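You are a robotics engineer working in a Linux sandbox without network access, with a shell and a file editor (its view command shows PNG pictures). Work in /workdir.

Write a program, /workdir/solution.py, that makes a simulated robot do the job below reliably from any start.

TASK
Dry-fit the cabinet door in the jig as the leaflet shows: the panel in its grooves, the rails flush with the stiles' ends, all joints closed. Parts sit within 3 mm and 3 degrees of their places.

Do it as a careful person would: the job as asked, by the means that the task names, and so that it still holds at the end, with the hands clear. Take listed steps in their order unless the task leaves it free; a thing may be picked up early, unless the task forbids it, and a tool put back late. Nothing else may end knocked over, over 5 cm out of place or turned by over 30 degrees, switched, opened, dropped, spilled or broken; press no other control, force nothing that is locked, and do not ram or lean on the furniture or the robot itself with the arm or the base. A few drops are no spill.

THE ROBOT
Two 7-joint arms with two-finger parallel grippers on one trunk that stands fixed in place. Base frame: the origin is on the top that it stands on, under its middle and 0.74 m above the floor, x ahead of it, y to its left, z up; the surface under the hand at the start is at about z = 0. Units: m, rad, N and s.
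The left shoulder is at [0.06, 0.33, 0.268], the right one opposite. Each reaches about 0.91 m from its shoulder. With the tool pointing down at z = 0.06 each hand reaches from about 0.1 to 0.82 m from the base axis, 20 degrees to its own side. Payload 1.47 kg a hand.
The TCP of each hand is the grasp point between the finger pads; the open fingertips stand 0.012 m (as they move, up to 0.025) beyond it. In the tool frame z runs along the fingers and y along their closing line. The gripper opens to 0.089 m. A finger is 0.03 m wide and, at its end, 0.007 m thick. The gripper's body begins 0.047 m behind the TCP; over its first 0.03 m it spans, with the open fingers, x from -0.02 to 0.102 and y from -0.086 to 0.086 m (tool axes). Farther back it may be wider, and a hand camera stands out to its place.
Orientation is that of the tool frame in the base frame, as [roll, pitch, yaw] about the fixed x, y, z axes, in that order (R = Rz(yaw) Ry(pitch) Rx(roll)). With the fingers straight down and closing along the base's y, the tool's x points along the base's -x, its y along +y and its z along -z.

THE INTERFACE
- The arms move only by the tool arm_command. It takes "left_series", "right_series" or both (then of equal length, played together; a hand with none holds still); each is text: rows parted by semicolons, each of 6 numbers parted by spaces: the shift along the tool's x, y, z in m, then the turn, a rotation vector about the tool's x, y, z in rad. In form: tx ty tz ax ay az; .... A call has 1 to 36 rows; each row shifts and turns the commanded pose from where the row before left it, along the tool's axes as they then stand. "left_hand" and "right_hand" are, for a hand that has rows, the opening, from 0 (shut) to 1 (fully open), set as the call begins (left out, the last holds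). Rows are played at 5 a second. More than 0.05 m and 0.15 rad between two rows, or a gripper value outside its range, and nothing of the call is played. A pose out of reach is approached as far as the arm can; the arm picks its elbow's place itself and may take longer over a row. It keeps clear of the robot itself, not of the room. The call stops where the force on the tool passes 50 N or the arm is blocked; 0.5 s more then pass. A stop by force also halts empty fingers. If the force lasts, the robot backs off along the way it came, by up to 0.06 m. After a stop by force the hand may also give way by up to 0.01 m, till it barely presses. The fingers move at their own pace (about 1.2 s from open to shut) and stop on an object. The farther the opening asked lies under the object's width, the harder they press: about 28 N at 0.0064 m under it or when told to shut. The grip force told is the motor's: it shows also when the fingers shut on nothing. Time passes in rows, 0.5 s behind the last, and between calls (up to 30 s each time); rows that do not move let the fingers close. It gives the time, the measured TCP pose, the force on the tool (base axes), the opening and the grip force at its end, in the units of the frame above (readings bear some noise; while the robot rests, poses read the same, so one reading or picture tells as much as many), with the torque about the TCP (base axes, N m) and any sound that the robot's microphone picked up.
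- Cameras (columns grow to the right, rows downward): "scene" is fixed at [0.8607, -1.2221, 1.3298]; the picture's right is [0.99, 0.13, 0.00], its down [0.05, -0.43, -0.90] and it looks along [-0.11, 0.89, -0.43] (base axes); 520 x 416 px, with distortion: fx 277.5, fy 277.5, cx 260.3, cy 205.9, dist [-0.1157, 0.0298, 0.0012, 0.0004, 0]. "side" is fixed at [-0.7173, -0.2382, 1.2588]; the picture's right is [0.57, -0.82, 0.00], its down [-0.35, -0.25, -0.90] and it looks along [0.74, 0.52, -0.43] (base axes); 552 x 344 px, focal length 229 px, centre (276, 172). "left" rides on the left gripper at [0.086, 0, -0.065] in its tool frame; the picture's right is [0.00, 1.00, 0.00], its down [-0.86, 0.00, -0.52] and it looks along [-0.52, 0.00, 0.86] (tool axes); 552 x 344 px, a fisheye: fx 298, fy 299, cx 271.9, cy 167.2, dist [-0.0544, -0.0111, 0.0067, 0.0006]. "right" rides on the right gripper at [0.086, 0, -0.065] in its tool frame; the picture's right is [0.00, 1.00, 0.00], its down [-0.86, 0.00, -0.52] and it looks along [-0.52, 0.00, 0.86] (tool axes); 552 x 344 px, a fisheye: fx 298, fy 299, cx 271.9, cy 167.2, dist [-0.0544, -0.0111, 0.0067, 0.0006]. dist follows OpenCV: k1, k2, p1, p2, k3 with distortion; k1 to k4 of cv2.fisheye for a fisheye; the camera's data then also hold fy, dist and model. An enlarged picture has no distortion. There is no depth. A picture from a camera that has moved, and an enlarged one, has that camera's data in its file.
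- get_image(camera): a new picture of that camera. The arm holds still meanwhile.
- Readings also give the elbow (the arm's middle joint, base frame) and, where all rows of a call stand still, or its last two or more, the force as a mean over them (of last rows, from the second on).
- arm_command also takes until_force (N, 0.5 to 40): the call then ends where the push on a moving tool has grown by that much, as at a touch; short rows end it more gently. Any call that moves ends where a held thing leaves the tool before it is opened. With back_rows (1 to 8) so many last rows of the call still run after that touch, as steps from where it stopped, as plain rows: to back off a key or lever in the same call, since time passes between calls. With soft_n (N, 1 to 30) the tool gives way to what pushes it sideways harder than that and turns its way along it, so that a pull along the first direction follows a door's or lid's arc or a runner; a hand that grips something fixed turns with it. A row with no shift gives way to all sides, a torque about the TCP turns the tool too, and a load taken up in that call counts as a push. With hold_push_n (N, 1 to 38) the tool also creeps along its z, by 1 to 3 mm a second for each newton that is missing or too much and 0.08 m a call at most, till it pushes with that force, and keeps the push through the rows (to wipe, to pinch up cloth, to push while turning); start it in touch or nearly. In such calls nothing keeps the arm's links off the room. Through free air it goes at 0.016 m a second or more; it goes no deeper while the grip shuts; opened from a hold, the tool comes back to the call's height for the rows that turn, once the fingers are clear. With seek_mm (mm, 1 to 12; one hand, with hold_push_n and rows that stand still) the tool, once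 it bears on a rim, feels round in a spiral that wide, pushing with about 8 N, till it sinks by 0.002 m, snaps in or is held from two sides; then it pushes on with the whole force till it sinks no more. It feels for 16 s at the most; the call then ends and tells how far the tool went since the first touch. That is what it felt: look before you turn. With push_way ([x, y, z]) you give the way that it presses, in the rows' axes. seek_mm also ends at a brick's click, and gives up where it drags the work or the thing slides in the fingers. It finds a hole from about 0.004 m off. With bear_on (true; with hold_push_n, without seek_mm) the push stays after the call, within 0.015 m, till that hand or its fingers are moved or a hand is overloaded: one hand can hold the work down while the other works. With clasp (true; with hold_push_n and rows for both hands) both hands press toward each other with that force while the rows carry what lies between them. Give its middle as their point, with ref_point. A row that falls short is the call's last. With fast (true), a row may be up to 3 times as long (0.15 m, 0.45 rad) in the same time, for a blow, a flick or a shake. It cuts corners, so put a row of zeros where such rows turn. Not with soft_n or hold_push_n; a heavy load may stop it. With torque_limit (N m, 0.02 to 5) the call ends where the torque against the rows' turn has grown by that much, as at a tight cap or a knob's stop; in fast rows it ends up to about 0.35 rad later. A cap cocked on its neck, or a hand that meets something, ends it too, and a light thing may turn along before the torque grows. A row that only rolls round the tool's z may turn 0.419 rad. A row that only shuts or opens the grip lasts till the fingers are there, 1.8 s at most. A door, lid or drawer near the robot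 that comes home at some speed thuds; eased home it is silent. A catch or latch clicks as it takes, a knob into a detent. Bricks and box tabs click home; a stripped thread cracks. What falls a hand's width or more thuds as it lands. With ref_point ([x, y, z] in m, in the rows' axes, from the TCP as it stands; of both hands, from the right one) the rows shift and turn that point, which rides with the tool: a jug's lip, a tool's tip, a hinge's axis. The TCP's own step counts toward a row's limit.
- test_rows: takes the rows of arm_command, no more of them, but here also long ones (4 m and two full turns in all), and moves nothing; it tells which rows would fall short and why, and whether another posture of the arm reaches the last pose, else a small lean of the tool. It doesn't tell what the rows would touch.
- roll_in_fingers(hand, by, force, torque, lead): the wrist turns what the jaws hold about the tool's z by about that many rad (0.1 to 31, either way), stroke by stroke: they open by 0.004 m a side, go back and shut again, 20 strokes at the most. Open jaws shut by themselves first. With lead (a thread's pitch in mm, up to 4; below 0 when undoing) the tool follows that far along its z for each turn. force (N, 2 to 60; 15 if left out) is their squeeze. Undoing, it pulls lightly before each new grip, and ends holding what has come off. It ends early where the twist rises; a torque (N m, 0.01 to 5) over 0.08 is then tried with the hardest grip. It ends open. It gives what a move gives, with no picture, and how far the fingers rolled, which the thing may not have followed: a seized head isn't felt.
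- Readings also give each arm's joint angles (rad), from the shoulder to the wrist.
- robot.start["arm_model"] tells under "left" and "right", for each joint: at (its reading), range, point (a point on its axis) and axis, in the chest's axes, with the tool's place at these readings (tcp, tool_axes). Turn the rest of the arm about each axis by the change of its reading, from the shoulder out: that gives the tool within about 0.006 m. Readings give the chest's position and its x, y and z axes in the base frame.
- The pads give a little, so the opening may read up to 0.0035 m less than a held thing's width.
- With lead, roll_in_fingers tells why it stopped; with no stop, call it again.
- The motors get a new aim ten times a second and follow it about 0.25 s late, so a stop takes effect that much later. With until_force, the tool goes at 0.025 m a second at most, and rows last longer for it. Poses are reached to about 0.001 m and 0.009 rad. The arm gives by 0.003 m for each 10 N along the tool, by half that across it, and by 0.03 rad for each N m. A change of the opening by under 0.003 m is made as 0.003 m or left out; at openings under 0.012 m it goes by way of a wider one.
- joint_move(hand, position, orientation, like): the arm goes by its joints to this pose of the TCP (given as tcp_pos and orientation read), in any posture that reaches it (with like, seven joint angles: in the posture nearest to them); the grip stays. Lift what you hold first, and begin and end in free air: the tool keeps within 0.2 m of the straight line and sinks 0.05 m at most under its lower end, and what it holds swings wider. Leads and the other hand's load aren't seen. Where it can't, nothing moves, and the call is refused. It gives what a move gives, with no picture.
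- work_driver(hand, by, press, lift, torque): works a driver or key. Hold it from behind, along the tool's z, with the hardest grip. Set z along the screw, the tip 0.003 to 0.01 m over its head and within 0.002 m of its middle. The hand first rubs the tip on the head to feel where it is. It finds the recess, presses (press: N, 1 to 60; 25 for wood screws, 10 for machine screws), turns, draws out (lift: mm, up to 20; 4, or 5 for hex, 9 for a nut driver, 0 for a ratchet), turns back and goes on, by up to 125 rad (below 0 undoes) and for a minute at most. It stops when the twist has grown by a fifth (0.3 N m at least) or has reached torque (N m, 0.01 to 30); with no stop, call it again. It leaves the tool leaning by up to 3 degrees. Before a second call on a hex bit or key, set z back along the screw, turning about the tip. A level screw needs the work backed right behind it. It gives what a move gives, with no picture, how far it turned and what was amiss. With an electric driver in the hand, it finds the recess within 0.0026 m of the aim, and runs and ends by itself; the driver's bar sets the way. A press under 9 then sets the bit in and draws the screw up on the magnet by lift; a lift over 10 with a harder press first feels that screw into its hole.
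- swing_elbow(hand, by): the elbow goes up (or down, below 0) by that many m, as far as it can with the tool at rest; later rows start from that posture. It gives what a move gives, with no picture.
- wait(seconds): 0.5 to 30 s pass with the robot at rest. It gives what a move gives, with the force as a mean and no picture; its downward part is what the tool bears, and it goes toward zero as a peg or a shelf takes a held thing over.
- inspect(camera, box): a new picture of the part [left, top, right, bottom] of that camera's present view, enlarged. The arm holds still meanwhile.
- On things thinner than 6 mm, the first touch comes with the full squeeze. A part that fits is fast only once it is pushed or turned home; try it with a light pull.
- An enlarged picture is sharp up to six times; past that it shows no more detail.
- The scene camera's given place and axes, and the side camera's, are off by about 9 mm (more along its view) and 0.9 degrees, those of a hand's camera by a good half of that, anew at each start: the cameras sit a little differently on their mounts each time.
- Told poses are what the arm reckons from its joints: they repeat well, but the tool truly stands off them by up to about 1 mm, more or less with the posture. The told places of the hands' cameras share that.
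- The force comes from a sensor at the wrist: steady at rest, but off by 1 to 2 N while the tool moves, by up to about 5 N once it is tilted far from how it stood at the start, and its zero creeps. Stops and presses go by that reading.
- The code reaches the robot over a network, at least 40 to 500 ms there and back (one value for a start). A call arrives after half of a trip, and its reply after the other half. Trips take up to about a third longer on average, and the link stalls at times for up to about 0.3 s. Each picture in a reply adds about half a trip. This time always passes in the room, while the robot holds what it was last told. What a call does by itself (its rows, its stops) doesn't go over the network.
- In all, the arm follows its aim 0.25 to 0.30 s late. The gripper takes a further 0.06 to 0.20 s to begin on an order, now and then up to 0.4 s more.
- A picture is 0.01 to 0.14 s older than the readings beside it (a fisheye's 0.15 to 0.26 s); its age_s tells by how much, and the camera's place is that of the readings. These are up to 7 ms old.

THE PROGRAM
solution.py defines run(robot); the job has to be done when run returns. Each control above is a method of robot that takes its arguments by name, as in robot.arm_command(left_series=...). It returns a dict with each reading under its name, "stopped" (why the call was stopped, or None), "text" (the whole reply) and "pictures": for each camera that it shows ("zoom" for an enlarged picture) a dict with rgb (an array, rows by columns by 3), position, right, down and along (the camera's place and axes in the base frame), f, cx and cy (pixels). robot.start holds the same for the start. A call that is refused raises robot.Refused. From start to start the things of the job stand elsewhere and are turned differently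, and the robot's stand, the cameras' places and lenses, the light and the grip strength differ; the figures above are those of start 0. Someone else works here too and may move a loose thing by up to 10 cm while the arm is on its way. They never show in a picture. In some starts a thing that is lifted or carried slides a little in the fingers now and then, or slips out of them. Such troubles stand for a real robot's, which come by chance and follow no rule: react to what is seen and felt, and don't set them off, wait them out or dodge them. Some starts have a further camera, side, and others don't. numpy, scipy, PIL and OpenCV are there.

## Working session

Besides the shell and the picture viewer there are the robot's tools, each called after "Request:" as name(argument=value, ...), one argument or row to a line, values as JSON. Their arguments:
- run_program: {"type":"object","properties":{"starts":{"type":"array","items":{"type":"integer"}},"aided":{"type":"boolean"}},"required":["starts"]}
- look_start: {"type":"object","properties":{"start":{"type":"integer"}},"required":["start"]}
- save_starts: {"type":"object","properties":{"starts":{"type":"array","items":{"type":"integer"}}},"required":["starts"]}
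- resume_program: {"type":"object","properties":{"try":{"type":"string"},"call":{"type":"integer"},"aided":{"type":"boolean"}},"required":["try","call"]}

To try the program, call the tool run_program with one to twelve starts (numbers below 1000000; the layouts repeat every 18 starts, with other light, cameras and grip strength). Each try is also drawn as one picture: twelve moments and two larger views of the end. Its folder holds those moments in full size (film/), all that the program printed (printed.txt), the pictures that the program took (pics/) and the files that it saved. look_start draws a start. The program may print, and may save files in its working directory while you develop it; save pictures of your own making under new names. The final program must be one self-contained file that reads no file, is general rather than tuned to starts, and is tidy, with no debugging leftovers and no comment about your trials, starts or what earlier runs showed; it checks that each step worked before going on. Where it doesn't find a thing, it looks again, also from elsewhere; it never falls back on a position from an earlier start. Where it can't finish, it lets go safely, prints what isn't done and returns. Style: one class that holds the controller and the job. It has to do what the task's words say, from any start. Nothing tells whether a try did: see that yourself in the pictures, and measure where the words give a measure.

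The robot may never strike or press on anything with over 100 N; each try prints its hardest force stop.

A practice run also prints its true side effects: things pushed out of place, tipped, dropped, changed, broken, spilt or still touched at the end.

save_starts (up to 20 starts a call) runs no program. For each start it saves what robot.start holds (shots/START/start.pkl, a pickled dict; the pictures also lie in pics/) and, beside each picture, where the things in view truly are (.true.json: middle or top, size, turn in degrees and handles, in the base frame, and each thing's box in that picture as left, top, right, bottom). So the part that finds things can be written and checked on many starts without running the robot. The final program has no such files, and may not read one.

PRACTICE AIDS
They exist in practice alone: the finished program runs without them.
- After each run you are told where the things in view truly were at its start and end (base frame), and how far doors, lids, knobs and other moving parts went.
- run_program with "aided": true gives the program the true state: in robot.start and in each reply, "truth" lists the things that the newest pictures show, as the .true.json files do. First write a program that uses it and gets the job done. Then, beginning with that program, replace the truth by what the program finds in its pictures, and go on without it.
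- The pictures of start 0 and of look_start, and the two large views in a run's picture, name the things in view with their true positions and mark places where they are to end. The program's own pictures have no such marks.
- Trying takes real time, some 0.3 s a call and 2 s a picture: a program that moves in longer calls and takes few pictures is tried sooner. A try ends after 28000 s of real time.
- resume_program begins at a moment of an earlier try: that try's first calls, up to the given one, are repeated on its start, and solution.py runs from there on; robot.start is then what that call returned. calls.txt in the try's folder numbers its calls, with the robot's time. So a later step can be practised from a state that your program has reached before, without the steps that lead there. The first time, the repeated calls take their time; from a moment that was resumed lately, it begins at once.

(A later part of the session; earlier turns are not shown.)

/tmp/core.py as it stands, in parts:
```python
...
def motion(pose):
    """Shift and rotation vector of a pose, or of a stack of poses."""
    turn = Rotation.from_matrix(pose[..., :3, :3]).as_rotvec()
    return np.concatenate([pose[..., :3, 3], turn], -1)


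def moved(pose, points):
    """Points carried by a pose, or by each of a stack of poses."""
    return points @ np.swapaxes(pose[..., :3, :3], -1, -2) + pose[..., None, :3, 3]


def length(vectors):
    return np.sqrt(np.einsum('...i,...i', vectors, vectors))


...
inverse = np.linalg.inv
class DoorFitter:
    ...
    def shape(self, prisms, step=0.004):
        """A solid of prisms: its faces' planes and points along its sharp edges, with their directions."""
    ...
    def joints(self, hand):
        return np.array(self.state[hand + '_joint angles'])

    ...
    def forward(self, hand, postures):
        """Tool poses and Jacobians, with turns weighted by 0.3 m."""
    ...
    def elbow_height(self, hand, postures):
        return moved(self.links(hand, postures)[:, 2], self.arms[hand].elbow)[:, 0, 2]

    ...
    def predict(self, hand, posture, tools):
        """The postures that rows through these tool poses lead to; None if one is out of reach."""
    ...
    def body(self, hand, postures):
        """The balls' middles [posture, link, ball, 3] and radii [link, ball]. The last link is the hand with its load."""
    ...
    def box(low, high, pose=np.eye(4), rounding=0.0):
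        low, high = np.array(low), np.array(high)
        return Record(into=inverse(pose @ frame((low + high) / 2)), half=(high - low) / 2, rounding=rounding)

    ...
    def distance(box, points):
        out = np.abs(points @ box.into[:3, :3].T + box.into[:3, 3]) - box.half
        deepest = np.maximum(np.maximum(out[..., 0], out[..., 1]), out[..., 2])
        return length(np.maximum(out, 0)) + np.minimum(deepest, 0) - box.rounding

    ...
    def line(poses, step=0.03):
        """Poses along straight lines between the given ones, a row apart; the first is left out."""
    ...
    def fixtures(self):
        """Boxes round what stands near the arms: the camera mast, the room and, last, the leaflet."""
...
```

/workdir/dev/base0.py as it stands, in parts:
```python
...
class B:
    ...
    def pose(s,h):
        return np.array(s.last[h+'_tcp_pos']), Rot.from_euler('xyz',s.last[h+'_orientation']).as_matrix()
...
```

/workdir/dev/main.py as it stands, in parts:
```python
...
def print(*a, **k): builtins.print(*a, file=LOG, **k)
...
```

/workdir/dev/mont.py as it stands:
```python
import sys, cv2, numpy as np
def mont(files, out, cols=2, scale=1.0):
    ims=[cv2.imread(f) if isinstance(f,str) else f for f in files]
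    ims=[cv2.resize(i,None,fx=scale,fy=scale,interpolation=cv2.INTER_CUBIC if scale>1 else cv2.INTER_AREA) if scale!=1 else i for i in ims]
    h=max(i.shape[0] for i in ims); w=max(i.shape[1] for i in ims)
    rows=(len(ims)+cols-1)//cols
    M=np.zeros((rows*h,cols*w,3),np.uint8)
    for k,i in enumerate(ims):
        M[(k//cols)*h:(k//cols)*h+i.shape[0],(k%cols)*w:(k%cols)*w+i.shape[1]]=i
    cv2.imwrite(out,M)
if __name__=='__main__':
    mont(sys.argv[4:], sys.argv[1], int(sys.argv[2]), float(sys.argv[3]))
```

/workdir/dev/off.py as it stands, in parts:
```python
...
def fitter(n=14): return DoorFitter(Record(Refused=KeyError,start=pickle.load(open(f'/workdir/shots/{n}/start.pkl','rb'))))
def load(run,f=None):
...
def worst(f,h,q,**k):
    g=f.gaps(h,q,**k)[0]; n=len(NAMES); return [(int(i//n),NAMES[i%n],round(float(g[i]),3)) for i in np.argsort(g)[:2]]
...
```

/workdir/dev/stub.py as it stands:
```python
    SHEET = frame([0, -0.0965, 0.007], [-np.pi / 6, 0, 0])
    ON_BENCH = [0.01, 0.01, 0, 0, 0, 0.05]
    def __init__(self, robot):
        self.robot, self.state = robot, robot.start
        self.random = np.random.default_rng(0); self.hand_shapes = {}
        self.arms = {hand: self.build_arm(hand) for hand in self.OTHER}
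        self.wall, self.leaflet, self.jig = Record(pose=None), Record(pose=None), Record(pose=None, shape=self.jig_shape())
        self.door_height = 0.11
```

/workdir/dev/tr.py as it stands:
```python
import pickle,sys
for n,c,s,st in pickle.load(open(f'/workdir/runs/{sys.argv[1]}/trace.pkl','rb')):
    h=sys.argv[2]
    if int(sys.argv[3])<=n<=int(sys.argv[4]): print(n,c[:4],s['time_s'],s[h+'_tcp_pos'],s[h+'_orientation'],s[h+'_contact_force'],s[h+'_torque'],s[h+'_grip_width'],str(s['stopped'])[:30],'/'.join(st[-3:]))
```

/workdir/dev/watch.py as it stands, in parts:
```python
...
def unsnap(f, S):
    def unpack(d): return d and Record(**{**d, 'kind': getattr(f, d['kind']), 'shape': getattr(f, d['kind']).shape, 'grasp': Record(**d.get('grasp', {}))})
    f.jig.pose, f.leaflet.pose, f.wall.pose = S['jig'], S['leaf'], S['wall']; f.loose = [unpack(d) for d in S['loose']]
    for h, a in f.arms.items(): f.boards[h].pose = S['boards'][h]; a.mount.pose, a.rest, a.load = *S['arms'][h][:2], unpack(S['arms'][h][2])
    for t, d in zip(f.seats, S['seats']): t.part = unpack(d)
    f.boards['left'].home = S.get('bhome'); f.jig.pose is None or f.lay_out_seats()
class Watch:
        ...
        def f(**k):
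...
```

```bash
cd /workdir
cat dev/t_contacts.py; grep -h "leant" runs/03[3-9]*/log.txt runs/040*/log.txt | sed 's/<[0-9]*>//g' | cut -c1-150 | awk '{k=$5$6$7; print}' | head -40; grep -l leant runs/03[45]*/printed.txt
```

```text
from off import *
from builtins import print
import re,ast
for d in sorted(glob.glob('/workdir/runs/02[4-9]_*')+glob.glob('/workdir/runs/0[3-9]*_*')):
    run=d.split('/')[-1]
    if len(sys.argv)>1 and not run.startswith(tuple(sys.argv[1:])) or not os.path.exists(d+'/log.txt'): continue
    E=re.findall(r'!! (\d+) \w+ the (\w+) ([\w ]+) leant on something, up to (\d+) N (\[.*\])',open(d+'/log.txt').read())
    if not E: continue
    P=pickle.load(open(d+'/pics.pkl','rb')); f=fitter(); last=np.zeros(7)
    for n,h,part,N,q in E:
        q=np.array(ast.literal_eval(q))
        if length(q-last)<.03: continue
        last=q; k=min([k for k,c in enumerate(P) if c['call']>int(n)],default=-1); f.state=P[k]['state']; S=P[k]['snap']; f.jig.pose,f.leaflet.pose,f.wall.pose=S['jig'],S['leaf'],S['wall']
        if f.wall.pose is None: print(run,n,h,part,N,q); continue
        pts={'leaf':moved(f.leaflet.pose@f.SHEET,np.c_[np.linspace(-.21,.21,85),np.zeros(85),np.full(85,.299)]),
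             'stud':moved(f.wall.pose,np.array([(x,y,z) for z in np.arange(.1,.8,.005) for x,y in [(.045,y) for y in np.arange(.008,.1,.008)]+[(x,.008) for x in np.arange(-.045,.045,.008)]])),
             'rod':moved(f.wall.pose,np.array([(0,y,.46) for y in np.arange(-.375,0,.005)]))}
        m,r=f.body(h,q); K=f.links(h,q)[0]; R=[]
        for name,X in pts.items():
            for l in range(6):
                D=cdist(m[0,l],X)-r[l][:,None]-.009*(name=='rod'); i,j=np.unravel_index(D.argmin(),D.shape)
                R.append((round(D.min()*1000),l,name,((moved(inverse(K[l+1]),X[j:j+1])[0]-f.arms[h].foot)*[1000,-1000 if h=='left' else 1000,1000]).round().astype(int).tolist()))
        print(run,n,h,part,N,q[:4].round(2),*sorted(R)[:2])
!! 1458 arm_command the left upper arm leant on something, up to 34 N [-1.283, 1.173, 2.234, 2.557, -0.913, 2.204, -2.197]
!! 1480 arm_command the left upper arm leant on something, up to 43 N [-1.326, 1.134, 2.253, 2.573, -0.904, 2.173, -2.231]
!! 1481 swing_elbow the left upper arm leant on something, up to 44 N [-1.326, 1.134, 2.251, 2.573, -0.904, 2.173, -2.231]
!! 1482 wait the left upper arm leant on something, up to 36 N [-1.326, 1.134, 2.251, 2.574, -0.904, 2.175, -2.232]
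!! 1484 arm_command the left upper arm leant on something, up to 22 N [-1.292, 1.117, 2.269, 2.564, -0.901, 2.164, -2.231]
!! 501 arm_command the left upper arm leant on something, up to 58 N [-1.316, 1.168, 2.234, 2.539, -0.944, 2.225, -2.264]
!! 515 arm_command the left upper arm leant on something, up to 54 N [-1.314, 1.168, 2.232, 2.539, -0.949, 2.222, -2.267]
!! 1342 arm_command the right upper arm leant on something, up to 6 N [0.642, 1.152, 1.34, 1.028, -1.382, 2.065, 0.309]
!! 845 arm_command the right upper arm leant on something, up to 37 N [0.988, 1.18, 0.051, 0.344, 0.094, 1.396, 2.559]
!! 846 arm_command the right upper arm leant on something, up to 36 N [0.988, 1.073, 0.089, 0.478, 0.07, 1.34, 2.553]
```

```bash
cd /workdir && sed -i "s#P=pickle.load(open(d+'/pics.pkl','rb')); f=fitter()#Z=pickle.load(open(d+'/end.pkl','rb')); f=fitter()#; s#k=min(\[k for k,c in enumerate(P) if c\['call'\]>int(n)\],default=-1); f.state=P\[k\]\['state'\]; S=P\[k\]\['snap'\]#f.state=Z['state']; S=Z['snap']#" dev/t_contacts.py && dev/py dev/t_contacts.py 039 040; python3 dev/tr.py 040_start212 right 840 848 | cut -c1-200;  python3 dev/tr.py 040_start201 left 498 503 | cut -c1-200; sed 's/<[0-9]*>//g' runs/040_start212/log.txt | grep -B8 -A5 "845 arm" | cut -c1-160; cat dev/t_hull.py
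```

```text
039_start201 1458 left upper arm 34 [-1.28  1.17  2.23  2.56] (30, 1, 'stud', [-60, 40, 467]) (58, 0, 'leaf', [-32, 143, 187])
039_start201 1480 left upper arm 43 [-1.33  1.13  2.25  2.57] (22, 1, 'stud', [-50, 40, 476]) (57, 0, 'stud', [37, -64, 459])
039_start201 1484 left upper arm 22 [-1.29  1.12  2.27  2.56] (28, 1, 'stud', [-53, 46, 476]) (58, 0, 'leaf', [-37, 142, 188])
040_start201 501 left upper arm 58 [-1.32  1.17  2.23  2.54] (24, 1, 'stud', [-51, 42, 473]) (57, 0, 'leaf', [-32, 140, 187])
040_start203 1342 right upper arm 6 [0.64 1.15 1.34 1.03] (-2, 0, 'leaf', [58, 98, 393]) (80, 1, 'leaf', [109, -34, 393])
040_start212 845 right upper arm 37 [0.99 1.18 0.05 0.34] (-1, 0, 'leaf', [41, -10, 362]) (27, 1, 'leaf', [60, 14, 406])
040_start212 846 right upper arm 36 [0.99 1.07 0.09 0.48] (9, 0, 'leaf', [49, -13, 353]) (43, 1, 'leaf', [70, 6, 391])
840 wait 1841.5 [0.4306, 0.3119, 0.1502] [-3.033, 0.257, -1.545] [1.2, 0.4, 0.3] [-0.1, 0.17, 0.04] 0.0325 None fetch/take/force
841 arm_ 1846.6 [0.4381, 0.3258, 0.0913] [-3.033, 0.256, -1.535] [0.9, 0.6, 0.4] [-0.13, 0.14, 0.02] 0.0325 None take/feel/play
842 arm_ 1848.4 [0.4381, 0.3256, 0.091] [-3.035, 0.256, -1.536] [0.7, 0.4, 0.4] [-0.11, 0.21, 0.06] 0.0061 None take/grip/play
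843 arm_ 1851.4 [0.4455, 0.3253, 0.116] [-3.138, 0.255, -1.562] [1.3, 0.9, -0.5] [-0.17, 0.19, 0.03] 0.0061 None lift/feel/play
844 wait 1852.6 [0.4456, 0.3254, 0.116] [-3.138, 0.255, -1.562] [1.3, 0.8, -0.5] [-0.14, 0.18, 0.04] 0.0061 None fetch/lift/force
845 arm_ 1857.2 [0.4445, 0.3236, 0.2033] [-3.138, 0.264, -1.564] [1.5, 0.6, -0.3] [-0.13, 0.21, 0.05] 0.0061 None rise/feel/play
846 arm_ 1858.5 [0.4342, 0.3293, 0.2279] [-3.127, 0.29, -1.539] [1.4, 0.7, 0.3] [-0.14, 0.21, 0.04] 0.0061 None dropping/follow/play
847 arm_ 1862.8 [0.4697, 0.1808, 0.2738] [3.131, 0.16, -1.26] [1.5, 0.7, -0.1] [-0.13, 0.21, 0.03] 0.0061 None dropping/follow/play
848 arm_ 1867.5 [0.4596, 0.0604, 0.3003] [-3.087, 0.194, -1.428] [1.3, 0.3, 0.0] [-0.1, 0.19, 0.03] 0.0061 None dropping/follow/play
498 swin 1131.6 [0.3094, 0.3232, 0.2285] [2.562, -0.288, 2.768] [0.6, 0.0, -0.2] [0.02, 0.03, 0.02] 0.0887 None dropping/follow/swing
499 arm_ 1132.7 [0.2985, 0.3345, 0.2273] [2.545, -0.27, 2.785] [0.7, -0.1, -0.1] [0.01, 0.06, 0.05] 0.0887 None dropping/follow/play
500 swin 1133.7 [0.2986, 0.3344, 0.2273] [2.545, -0.272, 2.785] [0.6, 0.1, -0.3] [0.0, 0.04, 0.03] 0.0887 None dropping/follow/swing
501 arm_ 1136.2 [0.3034, 0.3398, 0.2254] [2.529, -0.288, 2.794] [0.1, 0.0, -0.5] [0.02, -0.01, -0.01] 0.0887 stopped in row 1 (left hand):  dropping/follow/play
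502 arm_ 1138.2 [0.3194, 0.3017, 0.2268] [2.602, -0.433, 2.71] [0.3, 0.3, -0.6] [0.0, 0.02, 0.02] 0.0887 None dropping/follow/play
503 arm_ 1139.9 [0.3192, 0.2844, 0.2318] [2.611, -0.394, 2.632] [0.3, 0.3, -0.6] [0.02, 0.01, 0.0] 0.0887 None dropping/follow/play
   check second rail 0.84 [0.2 -0.0 -0.3|0 -0 0]
   find panel [0.83, 0.83, 0.8]
   examine panel 0.79 [-0.1 0.2 -0.3|-6 -8 3]
828 panel r w6 o[32, 32] t[22  0 28] lean16 c7 None
   sight right 0.75 [0.1 0.0 -0.1|-0 0 0]
   sight right 0.81 [0.2 0.3 0.2|-0 0 0]
   gripped 0.0061 [0.7, 0.4, 0.4] [0.7 -0.4 1.0|-2 -3 -6]
   weight panel 0.8 False
!! 845 arm_command the right upper arm leant on something, up to 37 N [0.988, 1.18, 0.051, 0.344, 0.094, 1.396, 2.559]
!! 846 arm_command the right upper arm leant on something, up to 36 N [0.988, 1.073, 0.089, 0.478, 0.07, 1.34, 2.553]
   gauge 0.81 [0.86, 0.79] slip [-0.3 0.1 -1.9|1 -26 1] off [-0.2 0.4 28.2|-5 -32 -0]
   gauge 0.83 [0.84, 0.8] slip [0.2 0.4 -0.2|-0 -7 0] off [-0.2 0.6 0.8|6 -7 2]
   lower 0 0 [0.0 -0.4 -2.3|-2 -3 4] [2.2, 1.1, 1.3] [-0.2, 0.31, 0.1] True
   gauge 0.75 [0.78, 0.8] slip [0.3 -0.1 -3.7|0 -17 -1] short -1.0
from off import *
from builtins import print
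S=unit(np.random.default_rng(0).normal(size=(400,3)))
ims=[]
for a in sys.argv[1:]:
    run,k=a.split(':'); f,P=replay(run,int(k)); v=view(f,P[int(k)]); h=f.OTHER[P[int(k)]['hand']]
    m,r=f.body(h,f.joints(h)); im=np.ascontiguousarray(v.rgb[:,:,::-1])
    for l,c in enumerate([(255,0,0),(0,0,255),(0,160,0),(255,0,255),(0,200,200)]):
        p=f.pixels(v,(m[0,l,:,None]+r[l][:,None,None]*S).reshape(-1,3))
        cv2.polylines(im,[cv2.convexHull(np.clip(p,-3000,3000).astype(np.int32))],True,c,1,cv2.LINE_AA)
    ims.append(im)
cv2.imwrite('/tmp/m.png',np.vstack([np.hstack(ims[i:i+3]) for i in range(0,len(ims),3)]))
```

```bash
cd /workdir && cat > /tmp/a.py <<'E'
from off import *
from builtins import print
Z=pickle.load(open('runs/040_start201/end.pkl','rb')); f=fitter(); f.state=Z['state']; unsnap(f,Z['snap'])
print(f.wall.pose[:2,3],motion(f.wall.pose)[5])
for q in ([-1.316, 1.168, 2.234, 2.539, -0.944, 2.225, -2.264],[-1.326, 1.134, 2.251, 2.574, -0.904, 2.175, -2.232],[-1.292, 1.117, 2.269, 2.564, -0.901, 2.164, -2.231],[-1.283, 1.173, 2.234, 2.557, -0.913, 2.204, -2.197]):
    q=np.array(q); print(worst(f,'left',q)); m,r=f.body('left',q)
    print(moved(inverse(f.wall.pose),m[0,1,:4]).round(3).tolist(), moved(inverse(f.wall.pose),m[0,2,:5]).round(3).tolist())
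# how near did the arms come in all runs
for d in sorted(glob.glob('runs/03[239]_*')+glob.glob('runs/040_*')):
    if not os.path.exists(d+'/end.pkl'): continue
    Z=pickle.load(open(d+'/end.pkl','rb')); T=[t for t in pickle.load(open(d+'/trace.pkl','rb'))]
    n=max(i for i,t in enumerate(T) if any(s in t[3] for s in ('calibrate','bring_leaflet','slide_leaflet','get_ready','find_leaflet'))); T=T[n+1:]
    S=Z['snap']; f.jig.pose,f.leaflet.pose,f.wall.pose=S['jig'],S['leaf'],S['wall']; out=[]
    for a in f.arms.values(): a.load=None
    if not T: continue
    for h,l,b in (('right',0,-1),('left',0,-1),('left',1,3)):
        Q=np.array([t[2][h+'_joint angles'] for t in T]); m,r=f.body(h,Q); g=(f.distance(f.fixtures()[b],m[:,l])-r[l]).min(1); out.append(round(g.min()*1000))
    print(d[5:8]+d[14:],*out,end='; ')
E
dev/py /tmp/a.py
```

```text
[-0.0013  0.5207] -0.0009847824061144286
[(1, 'stud', -0.017), (6, 'column', 0.04)]
[[0.101, -0.038, 0.335], [0.115, 0.014, 0.358], [0.139, 0.048, 0.436], [0.193, 0.052, 0.383]] [[0.215, 0.059, 0.359], [0.246, 0.018, 0.361], [0.288, -0.013, 0.414], [0.238, -0.02, 0.466], [0.253, -0.091, 0.466]]
[(1, 'stud', -0.02), (6, 'column', 0.027)]
[[0.099, -0.039, 0.341], [0.112, 0.012, 0.365], [0.135, 0.043, 0.445], [0.19, 0.049, 0.394]] [[0.212, 0.057, 0.37], [0.242, 0.015, 0.37], [0.282, -0.02, 0.422], [0.231, -0.028, 0.473], [0.245, -0.1, 0.469]]
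[(1, 'stud', -0.01), (6, 'column', 0.029)]
[[0.104, -0.042, 0.343], [0.118, 0.008, 0.369], [0.141, 0.037, 0.449], [0.197, 0.042, 0.399]] [[0.22, 0.049, 0.376], [0.249, 0.006, 0.376], [0.286, -0.031, 0.43], [0.234, -0.037, 0.479], [0.245, -0.109, 0.475]]
[(1, 'stud', -0.008), (6, 'column', 0.03)]
[[0.106, -0.039, 0.335], [0.122, 0.013, 0.357], [0.147, 0.046, 0.435], [0.201, 0.048, 0.382]] [[0.223, 0.054, 0.358], [0.252, 0.011, 0.359], [0.293, -0.022, 0.412], [0.243, -0.027, 0.464], [0.255, -0.099, 0.463]]
0320 38 4 19; 0321 52 8 228; 03212 11 16 40; 03214 16 7 41; 03217 39 9 107; 0322 14 8 11; 0323 10 9 32; 0324 37 9 102; 0325 18 9 119; 0326 8 3 124; 0327 5 6 141; 033100 13 8 41; 033101 59 -1 133; 033102 10 13 36; 033103 47 9 101; 033104 12 11 26; 033105 10 8 37; 033106 9 16 42; 033107 42 6 93; 033108 17 8 84; 033109 47 8 222; 033110 12 6 29; 033111 8 7 40; 039200 11 7 25; 039201 5 7 -13; 039202 42 8 101; 039203 31 1 121; 039204 7 3 105; 039205 6 -5 127; 039206 38 6 89; 039207 24 5 102; 039208 10 9 32; 039210 4 13 35; 039212 11 11 24; 039214 3 15 31; 040201 12 8 -12; 040202 40 9 105; 040203 -10 9 133; 040204 2 5 118; 040206 39 8 88; 040207 25 7 119; 040208 3 13 49; 040209 49 6 133; 040212 -8 9 24; 040214 8 10 30; 
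```

```bash
cd /workdir && cat > /tmp/a.py <<'E'
from off import *
from builtins import print
for run,a,b in (('040_start201',486,504),('039_start201',1452,1459),('039_start201',1476,1482)):
    Z=pickle.load(open(f'runs/{run}/end.pkl','rb')); f=fitter(); f.state=Z['state']; unsnap(f,Z['snap']); last=None
    for t in pickle.load(open(f'runs/{run}/trace.pkl','rb')):
        if a<=t[0]<=b:
            f.state=t[2]; q=f.joints('left'); e=''
            if last is not None and t[1]=='arm_command':
                p=f.predict('left',last,f.line([f.forward('left',last)[0][0],f.forward('left',q)[0][0]],.01)); e=p is not None and round(float(length(p[-1]-q)),2)
            print(t[0],t[1][:5],q.round(2),worst(f,'left',q)[0],e,'/'.join(t[3][-5:-1])); last=q
E
dev/py /tmp/a.py; cat src/30_look.py
```

```text
486 arm_c [-0.16  0.74  0.66  1.52  0.04  2.41 -1.26] (6, 'loose', 0.057)  aim/travel/dropping/follow
487 arm_c [-0.27  0.81  0.95  1.64 -0.16  2.41 -1.74] (6, 'leaflet', 0.058) 0.04 aim/travel/dropping/follow
488 swing [-0.3   0.85  1.    1.63 -0.17  2.42 -1.7 ] (6, 'leaflet', 0.058)  aim/travel/dropping/follow
489 arm_c [-0.43  0.87  1.2   1.73 -0.37  2.39 -2.  ] (6, 'leaflet', 0.056) 0.0 aim/travel/dropping/follow
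490 swing [-0.44  0.91  1.24  1.72 -0.38  2.4  -1.95] (6, 'leaflet', 0.056)  aim/travel/dropping/follow
491 arm_c [-0.58  0.93  1.44  1.87 -0.55  2.38 -2.17] (6, 'leaflet', 0.056) 0.0 aim/travel/dropping/follow
492 swing [-0.59  1.    1.48  1.86 -0.56  2.41 -2.11] (6, 'leaflet', 0.056)  aim/travel/dropping/follow
493 arm_c [-0.76  1.05  1.73  2.06 -0.73  2.37 -2.25] (6, 'leaflet', 0.055) 0.0 aim/travel/dropping/follow
494 swing [-0.74  1.12  1.75  2.05 -0.74  2.41 -2.2 ] (6, 'leaflet', 0.056)  aim/travel/dropping/follow
495 arm_c [-0.96  1.22  2.02  2.29 -0.89  2.37 -2.23] (6, 'leaflet', 0.057) 0.0 aim/travel/dropping/follow
496 swing [-0.93  1.26  2.03  2.28 -0.89  2.41 -2.2 ] (6, 'leaflet', 0.057)  aim/travel/dropping/follow
497 arm_c [-1.11  1.34  2.2   2.47 -0.96  2.39 -2.12] (1, 'stud', 0.041) 0.0 aim/travel/dropping/follow
498 swing [-1.1   1.34  2.2   2.47 -0.96  2.39 -2.12] (1, 'stud', 0.042)  aim/travel/dropping/follow
499 arm_c [-1.15  1.36  2.23  2.52 -0.95  2.4  -2.1 ] (1, 'stud', 0.029) 0.0 aim/travel/dropping/follow
500 swing [-1.15  1.36  2.23  2.52 -0.95  2.4  -2.1 ] (1, 'stud', 0.029)  aim/travel/dropping/follow
501 arm_c [-1.32  1.17  2.23  2.54 -0.94  2.22 -2.26] (1, 'stud', -0.017) 0.35 aim/travel/dropping/follow
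502 arm_c [-1.13  1.07  2.09  2.38 -0.89  2.2  -2.34] (1, 'stud', 0.034) 0.01 aim/travel/dropping/follow
503 arm_c [-1.1   1.07  2.13  2.39 -0.9   2.19 -2.35] (1, 'stud', 0.045) 0.0 aim/travel/dropping/follow
504 swing [-1.06  1.12  2.12  2.38 -0.91  2.23 -2.32] (6, 'leaflet', 0.053)  aim/travel/dropping/follow
1452 arm_c [-0.62  1.1   1.85  2.06 -0.81  2.36 -2.05] (6, 'leaflet', 0.056)  aim/travel/dropping/follow
1453 swing [-0.6   1.16  1.87  2.05 -0.82  2.41 -2.  ] (6, 'leaflet', 0.057)  aim/travel/dropping/follow
1454 arm_c [-0.79  1.25  2.02  2.21 -0.88  2.36 -2.  ] (6, 'leaflet', 0.056) 0.0 aim/travel/dropping/follow
1455 swing [-0.76  1.31  2.03  2.2  -0.89  2.41 -1.95] (6, 'leaflet', 0.056)  aim/travel/dropping/follow
1456 arm_c [-0.99  1.43  2.17  2.4  -0.97  2.42 -1.95] (6, 'column', 0.06) 0.01 aim/travel/dropping/follow
1457 swing [-0.95  1.48  2.18  2.39 -0.97  2.47 -1.91] (6, 'column', 0.059)  aim/travel/dropping/follow
1458 arm_c [-1.28  1.17  2.23  2.56 -0.91  2.2  -2.2 ] (1, 'stud', -0.008) 0.61 aim/travel/dropping/follow
1459 arm_c [-1.09  1.06  2.1   2.35 -0.86  2.12 -2.16] (1, 'stud', 0.045) 0.02 aim/travel/dropping/follow
1476 arm_c [-1.06  1.41  2.2   2.43 -0.97  2.41 -1.98] (1, 'stud', 0.052)  aim/travel/dropping/follow
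1477 swing [-1.03  1.46  2.21  2.42 -0.97  2.46 -1.94] (6, 'column', 0.052)  aim/travel/dropping/follow
1478 arm_c [-1.04  1.47  2.21  2.48 -0.95  2.49 -1.96] (6, 'column', 0.037) 0.0 aim/travel/dropping/follow
1479 swing [-1.    1.52  2.21  2.47 -0.94  2.54 -1.91] (6, 'column', 0.037)  aim/travel/dropping/follow
1480 arm_c [-1.33  1.13  2.25  2.57 -0.9   2.17 -2.23] (1, 'stud', -0.02) 0.71 aim/travel/dropping/follow
1481 swing [-1.33  1.13  2.25  2.57 -0.9   2.17 -2.23] (1, 'stud', -0.02)  aim/travel/dropping/follow
1482 wait [-1.33  1.13  2.25  2.57 -0.9   2.17 -2.23] (1, 'stud', -0.02)  assemble/fill/examine/views_of
    # ------------------------------------------------------------------ looking

    def picture(self, hand, target, half_angle):
        """An enlarged picture from a hand's camera, centred on a point."""
        if self.state is not self.at_rest:
            self.state = self.at_rest = self.robot.wait(seconds=0.5)
        x, y, z = moved(inverse(self.tool(hand)), np.array([target]))[0] - [0.086, 0, -0.065]
        ray = unit(np.array([y, -0.855 * x - 0.518 * z, -0.518 * x + 0.855 * z]))
        half = min(298 * half_angle, 166)
        middle = np.clip([272, 167] + 298 * np.arccos(ray[2]) * unit(ray[:2]), half, np.array([552, 344]) - half)
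        box = [int(v) for v in np.r_[middle - half, middle + half]]
        return self.make_view(hand, self.robot.inspect(camera=hand, box=box)['pictures']['zoom'])

    def aim(self, hand, target, offsets, upright=False):
        """Bring a camera to target + the first offset that it can reach, facing the target. Returns whether it could.

        With upright the camera leads on the far side of the hand, so that views from all round also roll it round.
        """
        now = self.joints(hand)
        for offset in offsets:
            ray = unit(-offset)
            across = unit(np.cross([1e-3, 0, 1], ray))
            facing = frame(target + offset, np.c_[np.cross(across, ray), across, ray])
            best, least = None, np.inf
            for roll in np.arange(-3, 5) * np.pi / 4:
                tool = facing @ frame(turn=[0, 0, roll]) @ frame(turn=[0, 0.33, 0]) @ frame([-0.086, 0, 0.065])
                posture, cost = self.posture_for(hand, tool)
                if posture is not None:
                    cost += 3 * abs(roll) if upright else length(posture - now)
                    best, least = (posture, cost) if cost < least else (best, least)
            if best is not None:
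                self.travel(hand, best)
                return True
        return False

    def change_of_view(self):
        """A turn about the vertical, so that each new look after a failure is from somewhere else."""
        return frame(turn=[0, 0, 0.55 * np.sin(1.9 * self.relooks)])[:3, :3]

    def views_of(self, hand, target, offsets, half_angle=0.5, upright=False):
        """Pictures of a point from about these offsets, as far as the hand gets there."""
        views, spreads = [], np.array([0, 0.1, 0.1, 0.15, 0.15, 0.2, 0.2, 0.25, 0.3, 0.3, 0.4, 0.4])
        for offset in np.array(offsets) @ self.change_of_view():
            near = offset + self.random.normal(0, length(offset), (12, 3)) * [1, 1, 0.4] * spreads[:, None]
            if self.aim(hand, np.array(target, float), near, upright):
                views.append(self.picture(hand, target, half_angle))
        if len(views) < min(2, len(offsets) - 1):
            raise RuntimeError(f'the {hand} hand cannot get its camera into place')
        return views
```

```bash
cd /workdir && cat > /tmp/a.py <<'E'
from off import *
from builtins import print
f=fitter(); R=[]
for d in sorted(glob.glob('runs/03[239]_*')+glob.glob('runs/040_*')):
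    if not os.path.exists(d+'/end.pkl'): continue
    Z=pickle.load(open(d+'/end.pkl','rb')); T=pickle.load(open(d+'/trace.pkl','rb'))
    for h in ('left','right'):
        Q=np.array([t[2][h+'_joint angles'] for t in T]); W=f.forward(h,Q)[0]; E=f.elbow_height(h,Q)
        for i in range(1,len(T)):
            if T[i][1]=='arm_command' and length(Q[i]-Q[i-1])>.02:
                mv=motion(inverse(W[i-1])@W[i])
                if length(mv[:3])<.1 and length(mv[3:])<.4:
                    p=f.predict(h,Q[i-1],f.line(W[i-1:i+1],.03)); e=9 if p is None else length(p[-1]-Q[i])
                    m,r=f.body(h,Q[i]); col=(f.distance(f.box(f.arms[h].foot,f.arms[h].foot+[0,0,.3],rounding=.1),m[0])-r).min(1)
                    hand=(cdist(m[0,5:].reshape(-1,3),m[0,:2].reshape(-1,3))-r[5:].reshape(-1,1)-r[:2].reshape(1,-1)).min()
                    R.append((d[5:8]+d[14:],T[i][0],h,e,Q[i],col[4:].min(),hand))
pickle.dump(R,open('/tmp/R.pkl','wb')); print(len(R))
for r in R:
    if r[3]>.12: print(*r[:3],round(r[3],2),r[4].round(2),round(r[5],3),round(r[6],3))
for h in ('left','right'):
    Q=np.array([r[4] for r in R if r[2]==h]); print(h,np.percentile(Q,[.2,1,99,99.8],axis=0).round(2))
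E
dev/py /tmp/a.py | head -70
```

```text
10704
0322 586 left 0.23 [-1.23  0.81  2.21  2.6  -0.78  2.03  2.46] 0.033 0.004
0325 50 right 0.37 [ 0.2   0.94  2.39  2.28 -1.04  2.41  0.83] 0.132 0.1
0326 326 right 0.13 [ 1.    0.19 -0.08  1.84  0.02  1.11  1.57] 0.335 0.37
0326 482 right 0.13 [ 0.42  0.18 -0.82  1.71  0.14  1.31  0.31] 0.353 0.354
0326 620 right 0.17 [ 0.43  0.19 -0.83  1.7   0.14  1.32  0.32] 0.353 0.353
033102 246 right 0.15 [ 0.74  0.18 -0.57  2.2   0.15  0.79  0.06] 0.26 0.367
033104 133 right 0.13 [ 0.63  0.31 -1.05  1.14  0.69  2.38  0.71] 0.271 0.179
033107 671 right 0.13 [ 0.72  0.2  -0.06  1.87  0.02  1.06  0.46] 0.335 0.377
039201 1458 left 0.61 [-1.28  1.17  2.23  2.56 -0.91  2.2  -2.2 ] 0.03 0.001
039201 1480 left 0.71 [-1.33  1.13  2.25  2.57 -0.9   2.17 -2.23] 0.027 -0.001
039204 1331 right 0.16 [ 0.56  0.1  -1.11  1.7   0.63  1.63 -0.95] 0.323 0.315
039205 292 right 0.12 [ 0.88 -0.1  -1.01  2.52 -0.13  0.67  0.2 ] 0.174 0.322
039210 235 right 0.14 [ 0.73  0.21 -0.53  2.38  0.2   0.59  0.04] 0.216 0.357
039210 326 right 0.15 [ 0.66  0.2  -0.53  1.94  0.13  1.03  0.06] 0.318 0.379
039210 341 right 0.14 [ 1.23 -0.26 -0.3   2.04 -0.67  1.42  0.7 ] 0.259 0.323
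039212 625 left 0.25 [-0.2   1.23  0.22  0.45  0.56  2.53  1.97] 0.336 0.127
039212 627 left 0.17 [-0.38  1.07  0.27  0.66  0.4   2.29  1.61] 0.353 0.177
040201 501 left 0.35 [-1.32  1.17  2.23  2.54 -0.94  2.22 -2.26] 0.04 0.009
040201 515 left 0.34 [-1.31  1.17  2.23  2.54 -0.95  2.22 -2.27] 0.041 0.01
040201 263 right 0.15 [ 0.41  0.18 -0.8   1.7   0.13  1.32  0.32] 0.353 0.353
040202 1418 left 0.14 [ 0.11  0.26 -0.7   1.43  0.32  2.07  2.41] 0.267 0.217
040204 487 right 0.14 [ 0.46  0.2  -0.87  1.7   0.16  1.32  0.31] 0.353 0.353
040204 1233 right 0.15 [ 0.39  0.2  -0.77  1.68  0.32  1.49  0.81] 0.317 0.337
040204 1259 right 0.13 [ 0.81  0.2  -0.06  1.75  0.01  1.2  -1.73] 0.344 0.366
040206 665 right 0.15 [ 0.31  0.66 -0.15  1.12  0.67  1.56 -0.86] 0.455 0.33
040208 710 right 0.29 [ 0.87  0.98 -0.25  0.42  0.42  1.59  2.55] 0.499 0.295
040208 712 right 0.66 [0.56 0.8  0.22 0.73 0.2  1.56 2.54] 0.474 0.298
040212 541 right 0.2 [ 0.43  0.18 -0.83  1.7   0.14  1.31  0.32] 0.353 0.353
040212 845 right 0.14 [0.99 1.18 0.05 0.34 0.09 1.4  2.56] 0.505 0.323
040212 846 right 0.2 [0.99 1.07 0.09 0.48 0.07 1.34 2.55] 0.503 0.332
040212 1020 right 0.14 [ 0.37  0.18 -0.76  1.7   0.12  1.31  0.33] 0.353 0.354
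left [[-1.78 -1.31 -2.6   0.73 -1.35  0.66 -2.69]
 [-1.6  -1.28 -2.57  1.02 -1.16  0.74 -2.66]
 [ 2.4   1.38  2.22  2.71  1.4   2.45  2.68]
 [ 2.48  1.45  2.35  2.8   1.58  2.47  2.7 ]]
right [[-0.61 -1.3  -1.11  0.51 -1.29  0.31 -2.72]
 [-0.36 -1.13 -1.03  0.76 -1.    0.43 -2.56]
 [ 2.31  0.99  1.91  2.8   1.32  2.38  2.54]
 [ 2.36  1.09  2.44  2.84  1.87  2.44  2.6 ]]
```

```bash
cd /workdir && cat > /tmp/a.py <<'E'
from off import *
from builtins import print
R=pickle.load(open('/tmp/R.pkl','rb')); f=fitter()
for r in sorted(R,key=lambda r:r[6])[:26]:
    m,ra=f.body(r[2],r[4]); D=cdist(m[0,4:].reshape(-1,3),m[0,:2].reshape(-1,3))-ra[4:].reshape(-1,1)-ra[:2].reshape(1,-1); i,j=np.unravel_index(D.argmin(),D.shape); n=ra.shape[1]
    print(*r[:3],round(r[3],2),r[4].round(1),round(r[5],3),round(r[6],3),(4+i//n,i%n%10),divmod(j,n))
print(n,np.percentile([r[6] for r in R],[.5,1,2,5]))
E
dev/py /tmp/a.py | sed 's/np.int64//g'; cat dev/t_carry.py | head -30
```

```text
039201 1478 left 0.0 [-1.   1.5  2.2  2.5 -0.9  2.5 -2. ] 0.037 -0.002 ((6), (7)) ((0), (10))
040201 499 left 0.0 [-1.2  1.4  2.2  2.5 -0.9  2.4 -2.1] 0.034 -0.002 ((6), (7)) ((0), (10))
039201 1480 left 0.71 [-1.3  1.1  2.3  2.6 -0.9  2.2 -2.2] 0.027 -0.001 ((6), (7)) ((0), (8))
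039201 1458 left 0.61 [-1.3  1.2  2.2  2.6 -0.9  2.2 -2.2] 0.03 0.001 ((6), (7)) ((0), (8))
039201 1484 left 0.0 [-1.3  1.1  2.3  2.6 -0.9  2.2 -2.2] 0.029 0.001 ((6), (7)) ((0), (8))
040201 513 left 0.0 [-1.1  1.3  2.2  2.5 -1.   2.4 -2.1] 0.036 0.001 ((6), (7)) ((0), (10))
0322 586 left 0.23 [-1.2  0.8  2.2  2.6 -0.8  2.   2.5] 0.033 0.004 ((6), (1)) ((0), (0))
040201 501 left 0.35 [-1.3  1.2  2.2  2.5 -0.9  2.2 -2.3] 0.04 0.009 ((6), (7)) ((0), (9))
040201 515 left 0.34 [-1.3  1.2  2.2  2.5 -0.9  2.2 -2.3] 0.041 0.01 ((6), (7)) ((0), (9))
040201 497 left 0.01 [-1.1  1.3  2.2  2.5 -1.   2.4 -2.1] 0.047 0.01 ((6), (7)) ((0), (10))
040201 511 left 0.0 [-1.1  1.3  2.2  2.5 -1.   2.3 -2.2] 0.046 0.013 ((6), (7)) ((0), (10))
0322 735 left 0.0 [-1.   1.5  2.4  2.5 -0.8  2.4 -1.2] 0.035 0.013 ((6), (7)) ((0), (0))
039201 1476 left 0.0 [-1.1  1.4  2.2  2.4 -1.   2.4 -2. ] 0.053 0.018 ((6), (7)) ((0), (10))
039201 1474 left 0.0 [-1.1  1.4  2.2  2.4 -0.9  2.3 -2. ] 0.055 0.023 ((6), (7)) ((0), (9))
039201 1456 left 0.0 [-1.   1.4  2.2  2.4 -1.   2.4 -1.9] 0.06 0.023 ((6), (7)) ((0), (10))
0325 57 right 0.03 [ 0.  -0.5  2.3  2.5 -0.3  1.8  1.2] 0.036 0.024 ((6), (2)) ((0), (0))
039201 1470 left 0.0 [-1.1  1.3  2.2  2.4 -0.9  2.3 -2.1] 0.055 0.026 ((6), (7)) ((0), (9))
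0325 59 right 0.0 [ 0.  -0.5  2.3  2.5 -0.3  1.8  1.2] 0.037 0.027 ((6), (2)) ((0), (0))
040201 509 left 0.0 [-1.1  1.2  2.2  2.4 -1.   2.3 -2.2] 0.06 0.028 ((6), (7)) ((0), (10))
039201 1468 left 0.0 [-1.1  1.2  2.2  2.4 -0.9  2.3 -2.1] 0.055 0.029 ((6), (7)) ((0), (9))
040201 507 left 0.0 [-1.1  1.2  2.2  2.4 -1.   2.3 -2.2] 0.063 0.03 ((6), (7)) ((0), (10))
033110 820 left 0.02 [-0.6  0.7  1.1  2.   0.1  2.4  0.9] 0.081 0.031 ((6), (5)) ((0), (1))
039201 1464 left 0.0 [-1.1  1.1  2.2  2.4 -0.8  2.2 -2.1] 0.056 0.032 ((6), (7)) ((0), (9))
040201 516 left 0.01 [-1.2  1.1  2.2  2.4 -0.9  2.2 -2.3] 0.063 0.033 ((6), (7)) ((0), (9))
040201 505 left 0.0 [-1.1  1.1  2.2  2.4 -0.9  2.2 -2.3] 0.065 0.034 ((6), (7)) ((0), (10))
0322 729 left 0.01 [-0.6  1.1  1.8  2.1 -0.5  2.4 -1.3] 0.091 0.035 ((6), (4)) ((0), (1))
42 [0.0494 0.0693 0.0845 0.11  ]
from off import *
import core
from fake import Fake
from builtins import print
def dry(f):
    k=Fake(14,core); k.f=f; k.st=dict(f.state); f.robot=k; f.sight=lambda *a:None; f.check_grips=lambda:None; k.carry=[]
    f.force=lambda h:np.zeros(3)
    put=k.put
    def put2(h,q):
        if f.arms[h].load: k.carry.append((f.forward(h,q)[0][0]@f.arms[h].load.in_hand)[:3,3])
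        return put(h,q)
    k.put=put2
    def grip(h,o): k.st=f.state=dict(k.st); f.state[h+'_grip_width']=o or f.want
    f.grip=grip; take=f.take
    def take2(part,hold,p): f.want=hold.grasp.width; take(part,hold,p); k.first=getattr(k,'first',k.calls+k.swings)
    f.take=take2; core.print=lambda *a,**k:None; core.mm=mm
    return k
def cases(runs):
    for r in runs:
        P=pickle.load(open(f'runs/{r}/pics.pkl','rb'))
        for i,c in enumerate(P):
            if c['stack'][-3:]==['fetch','take','sight'] and 'examine' in P[i-1]['stack']:
                f=fitter(); f.state=P[i-1]['state']; unsnap(f,c['snap'])
                seat=[s for s in f.seats if not s.part][0]; tcp=np.array(P[i+1]['state'][c['hand']+'_tcp_pos'])
                part=min([p for p in f.loose if p.kind is seat.kind],key=lambda p:length(p.pose[:3,3]-tcp))
                tr=f.travel; f.travel=lambda *a:None
                for h in f.arms: f.arms[h].rest=None; f.park(h)
                f.travel=tr
                yield r,i,f,part,seat
if __name__=='__main__':
```

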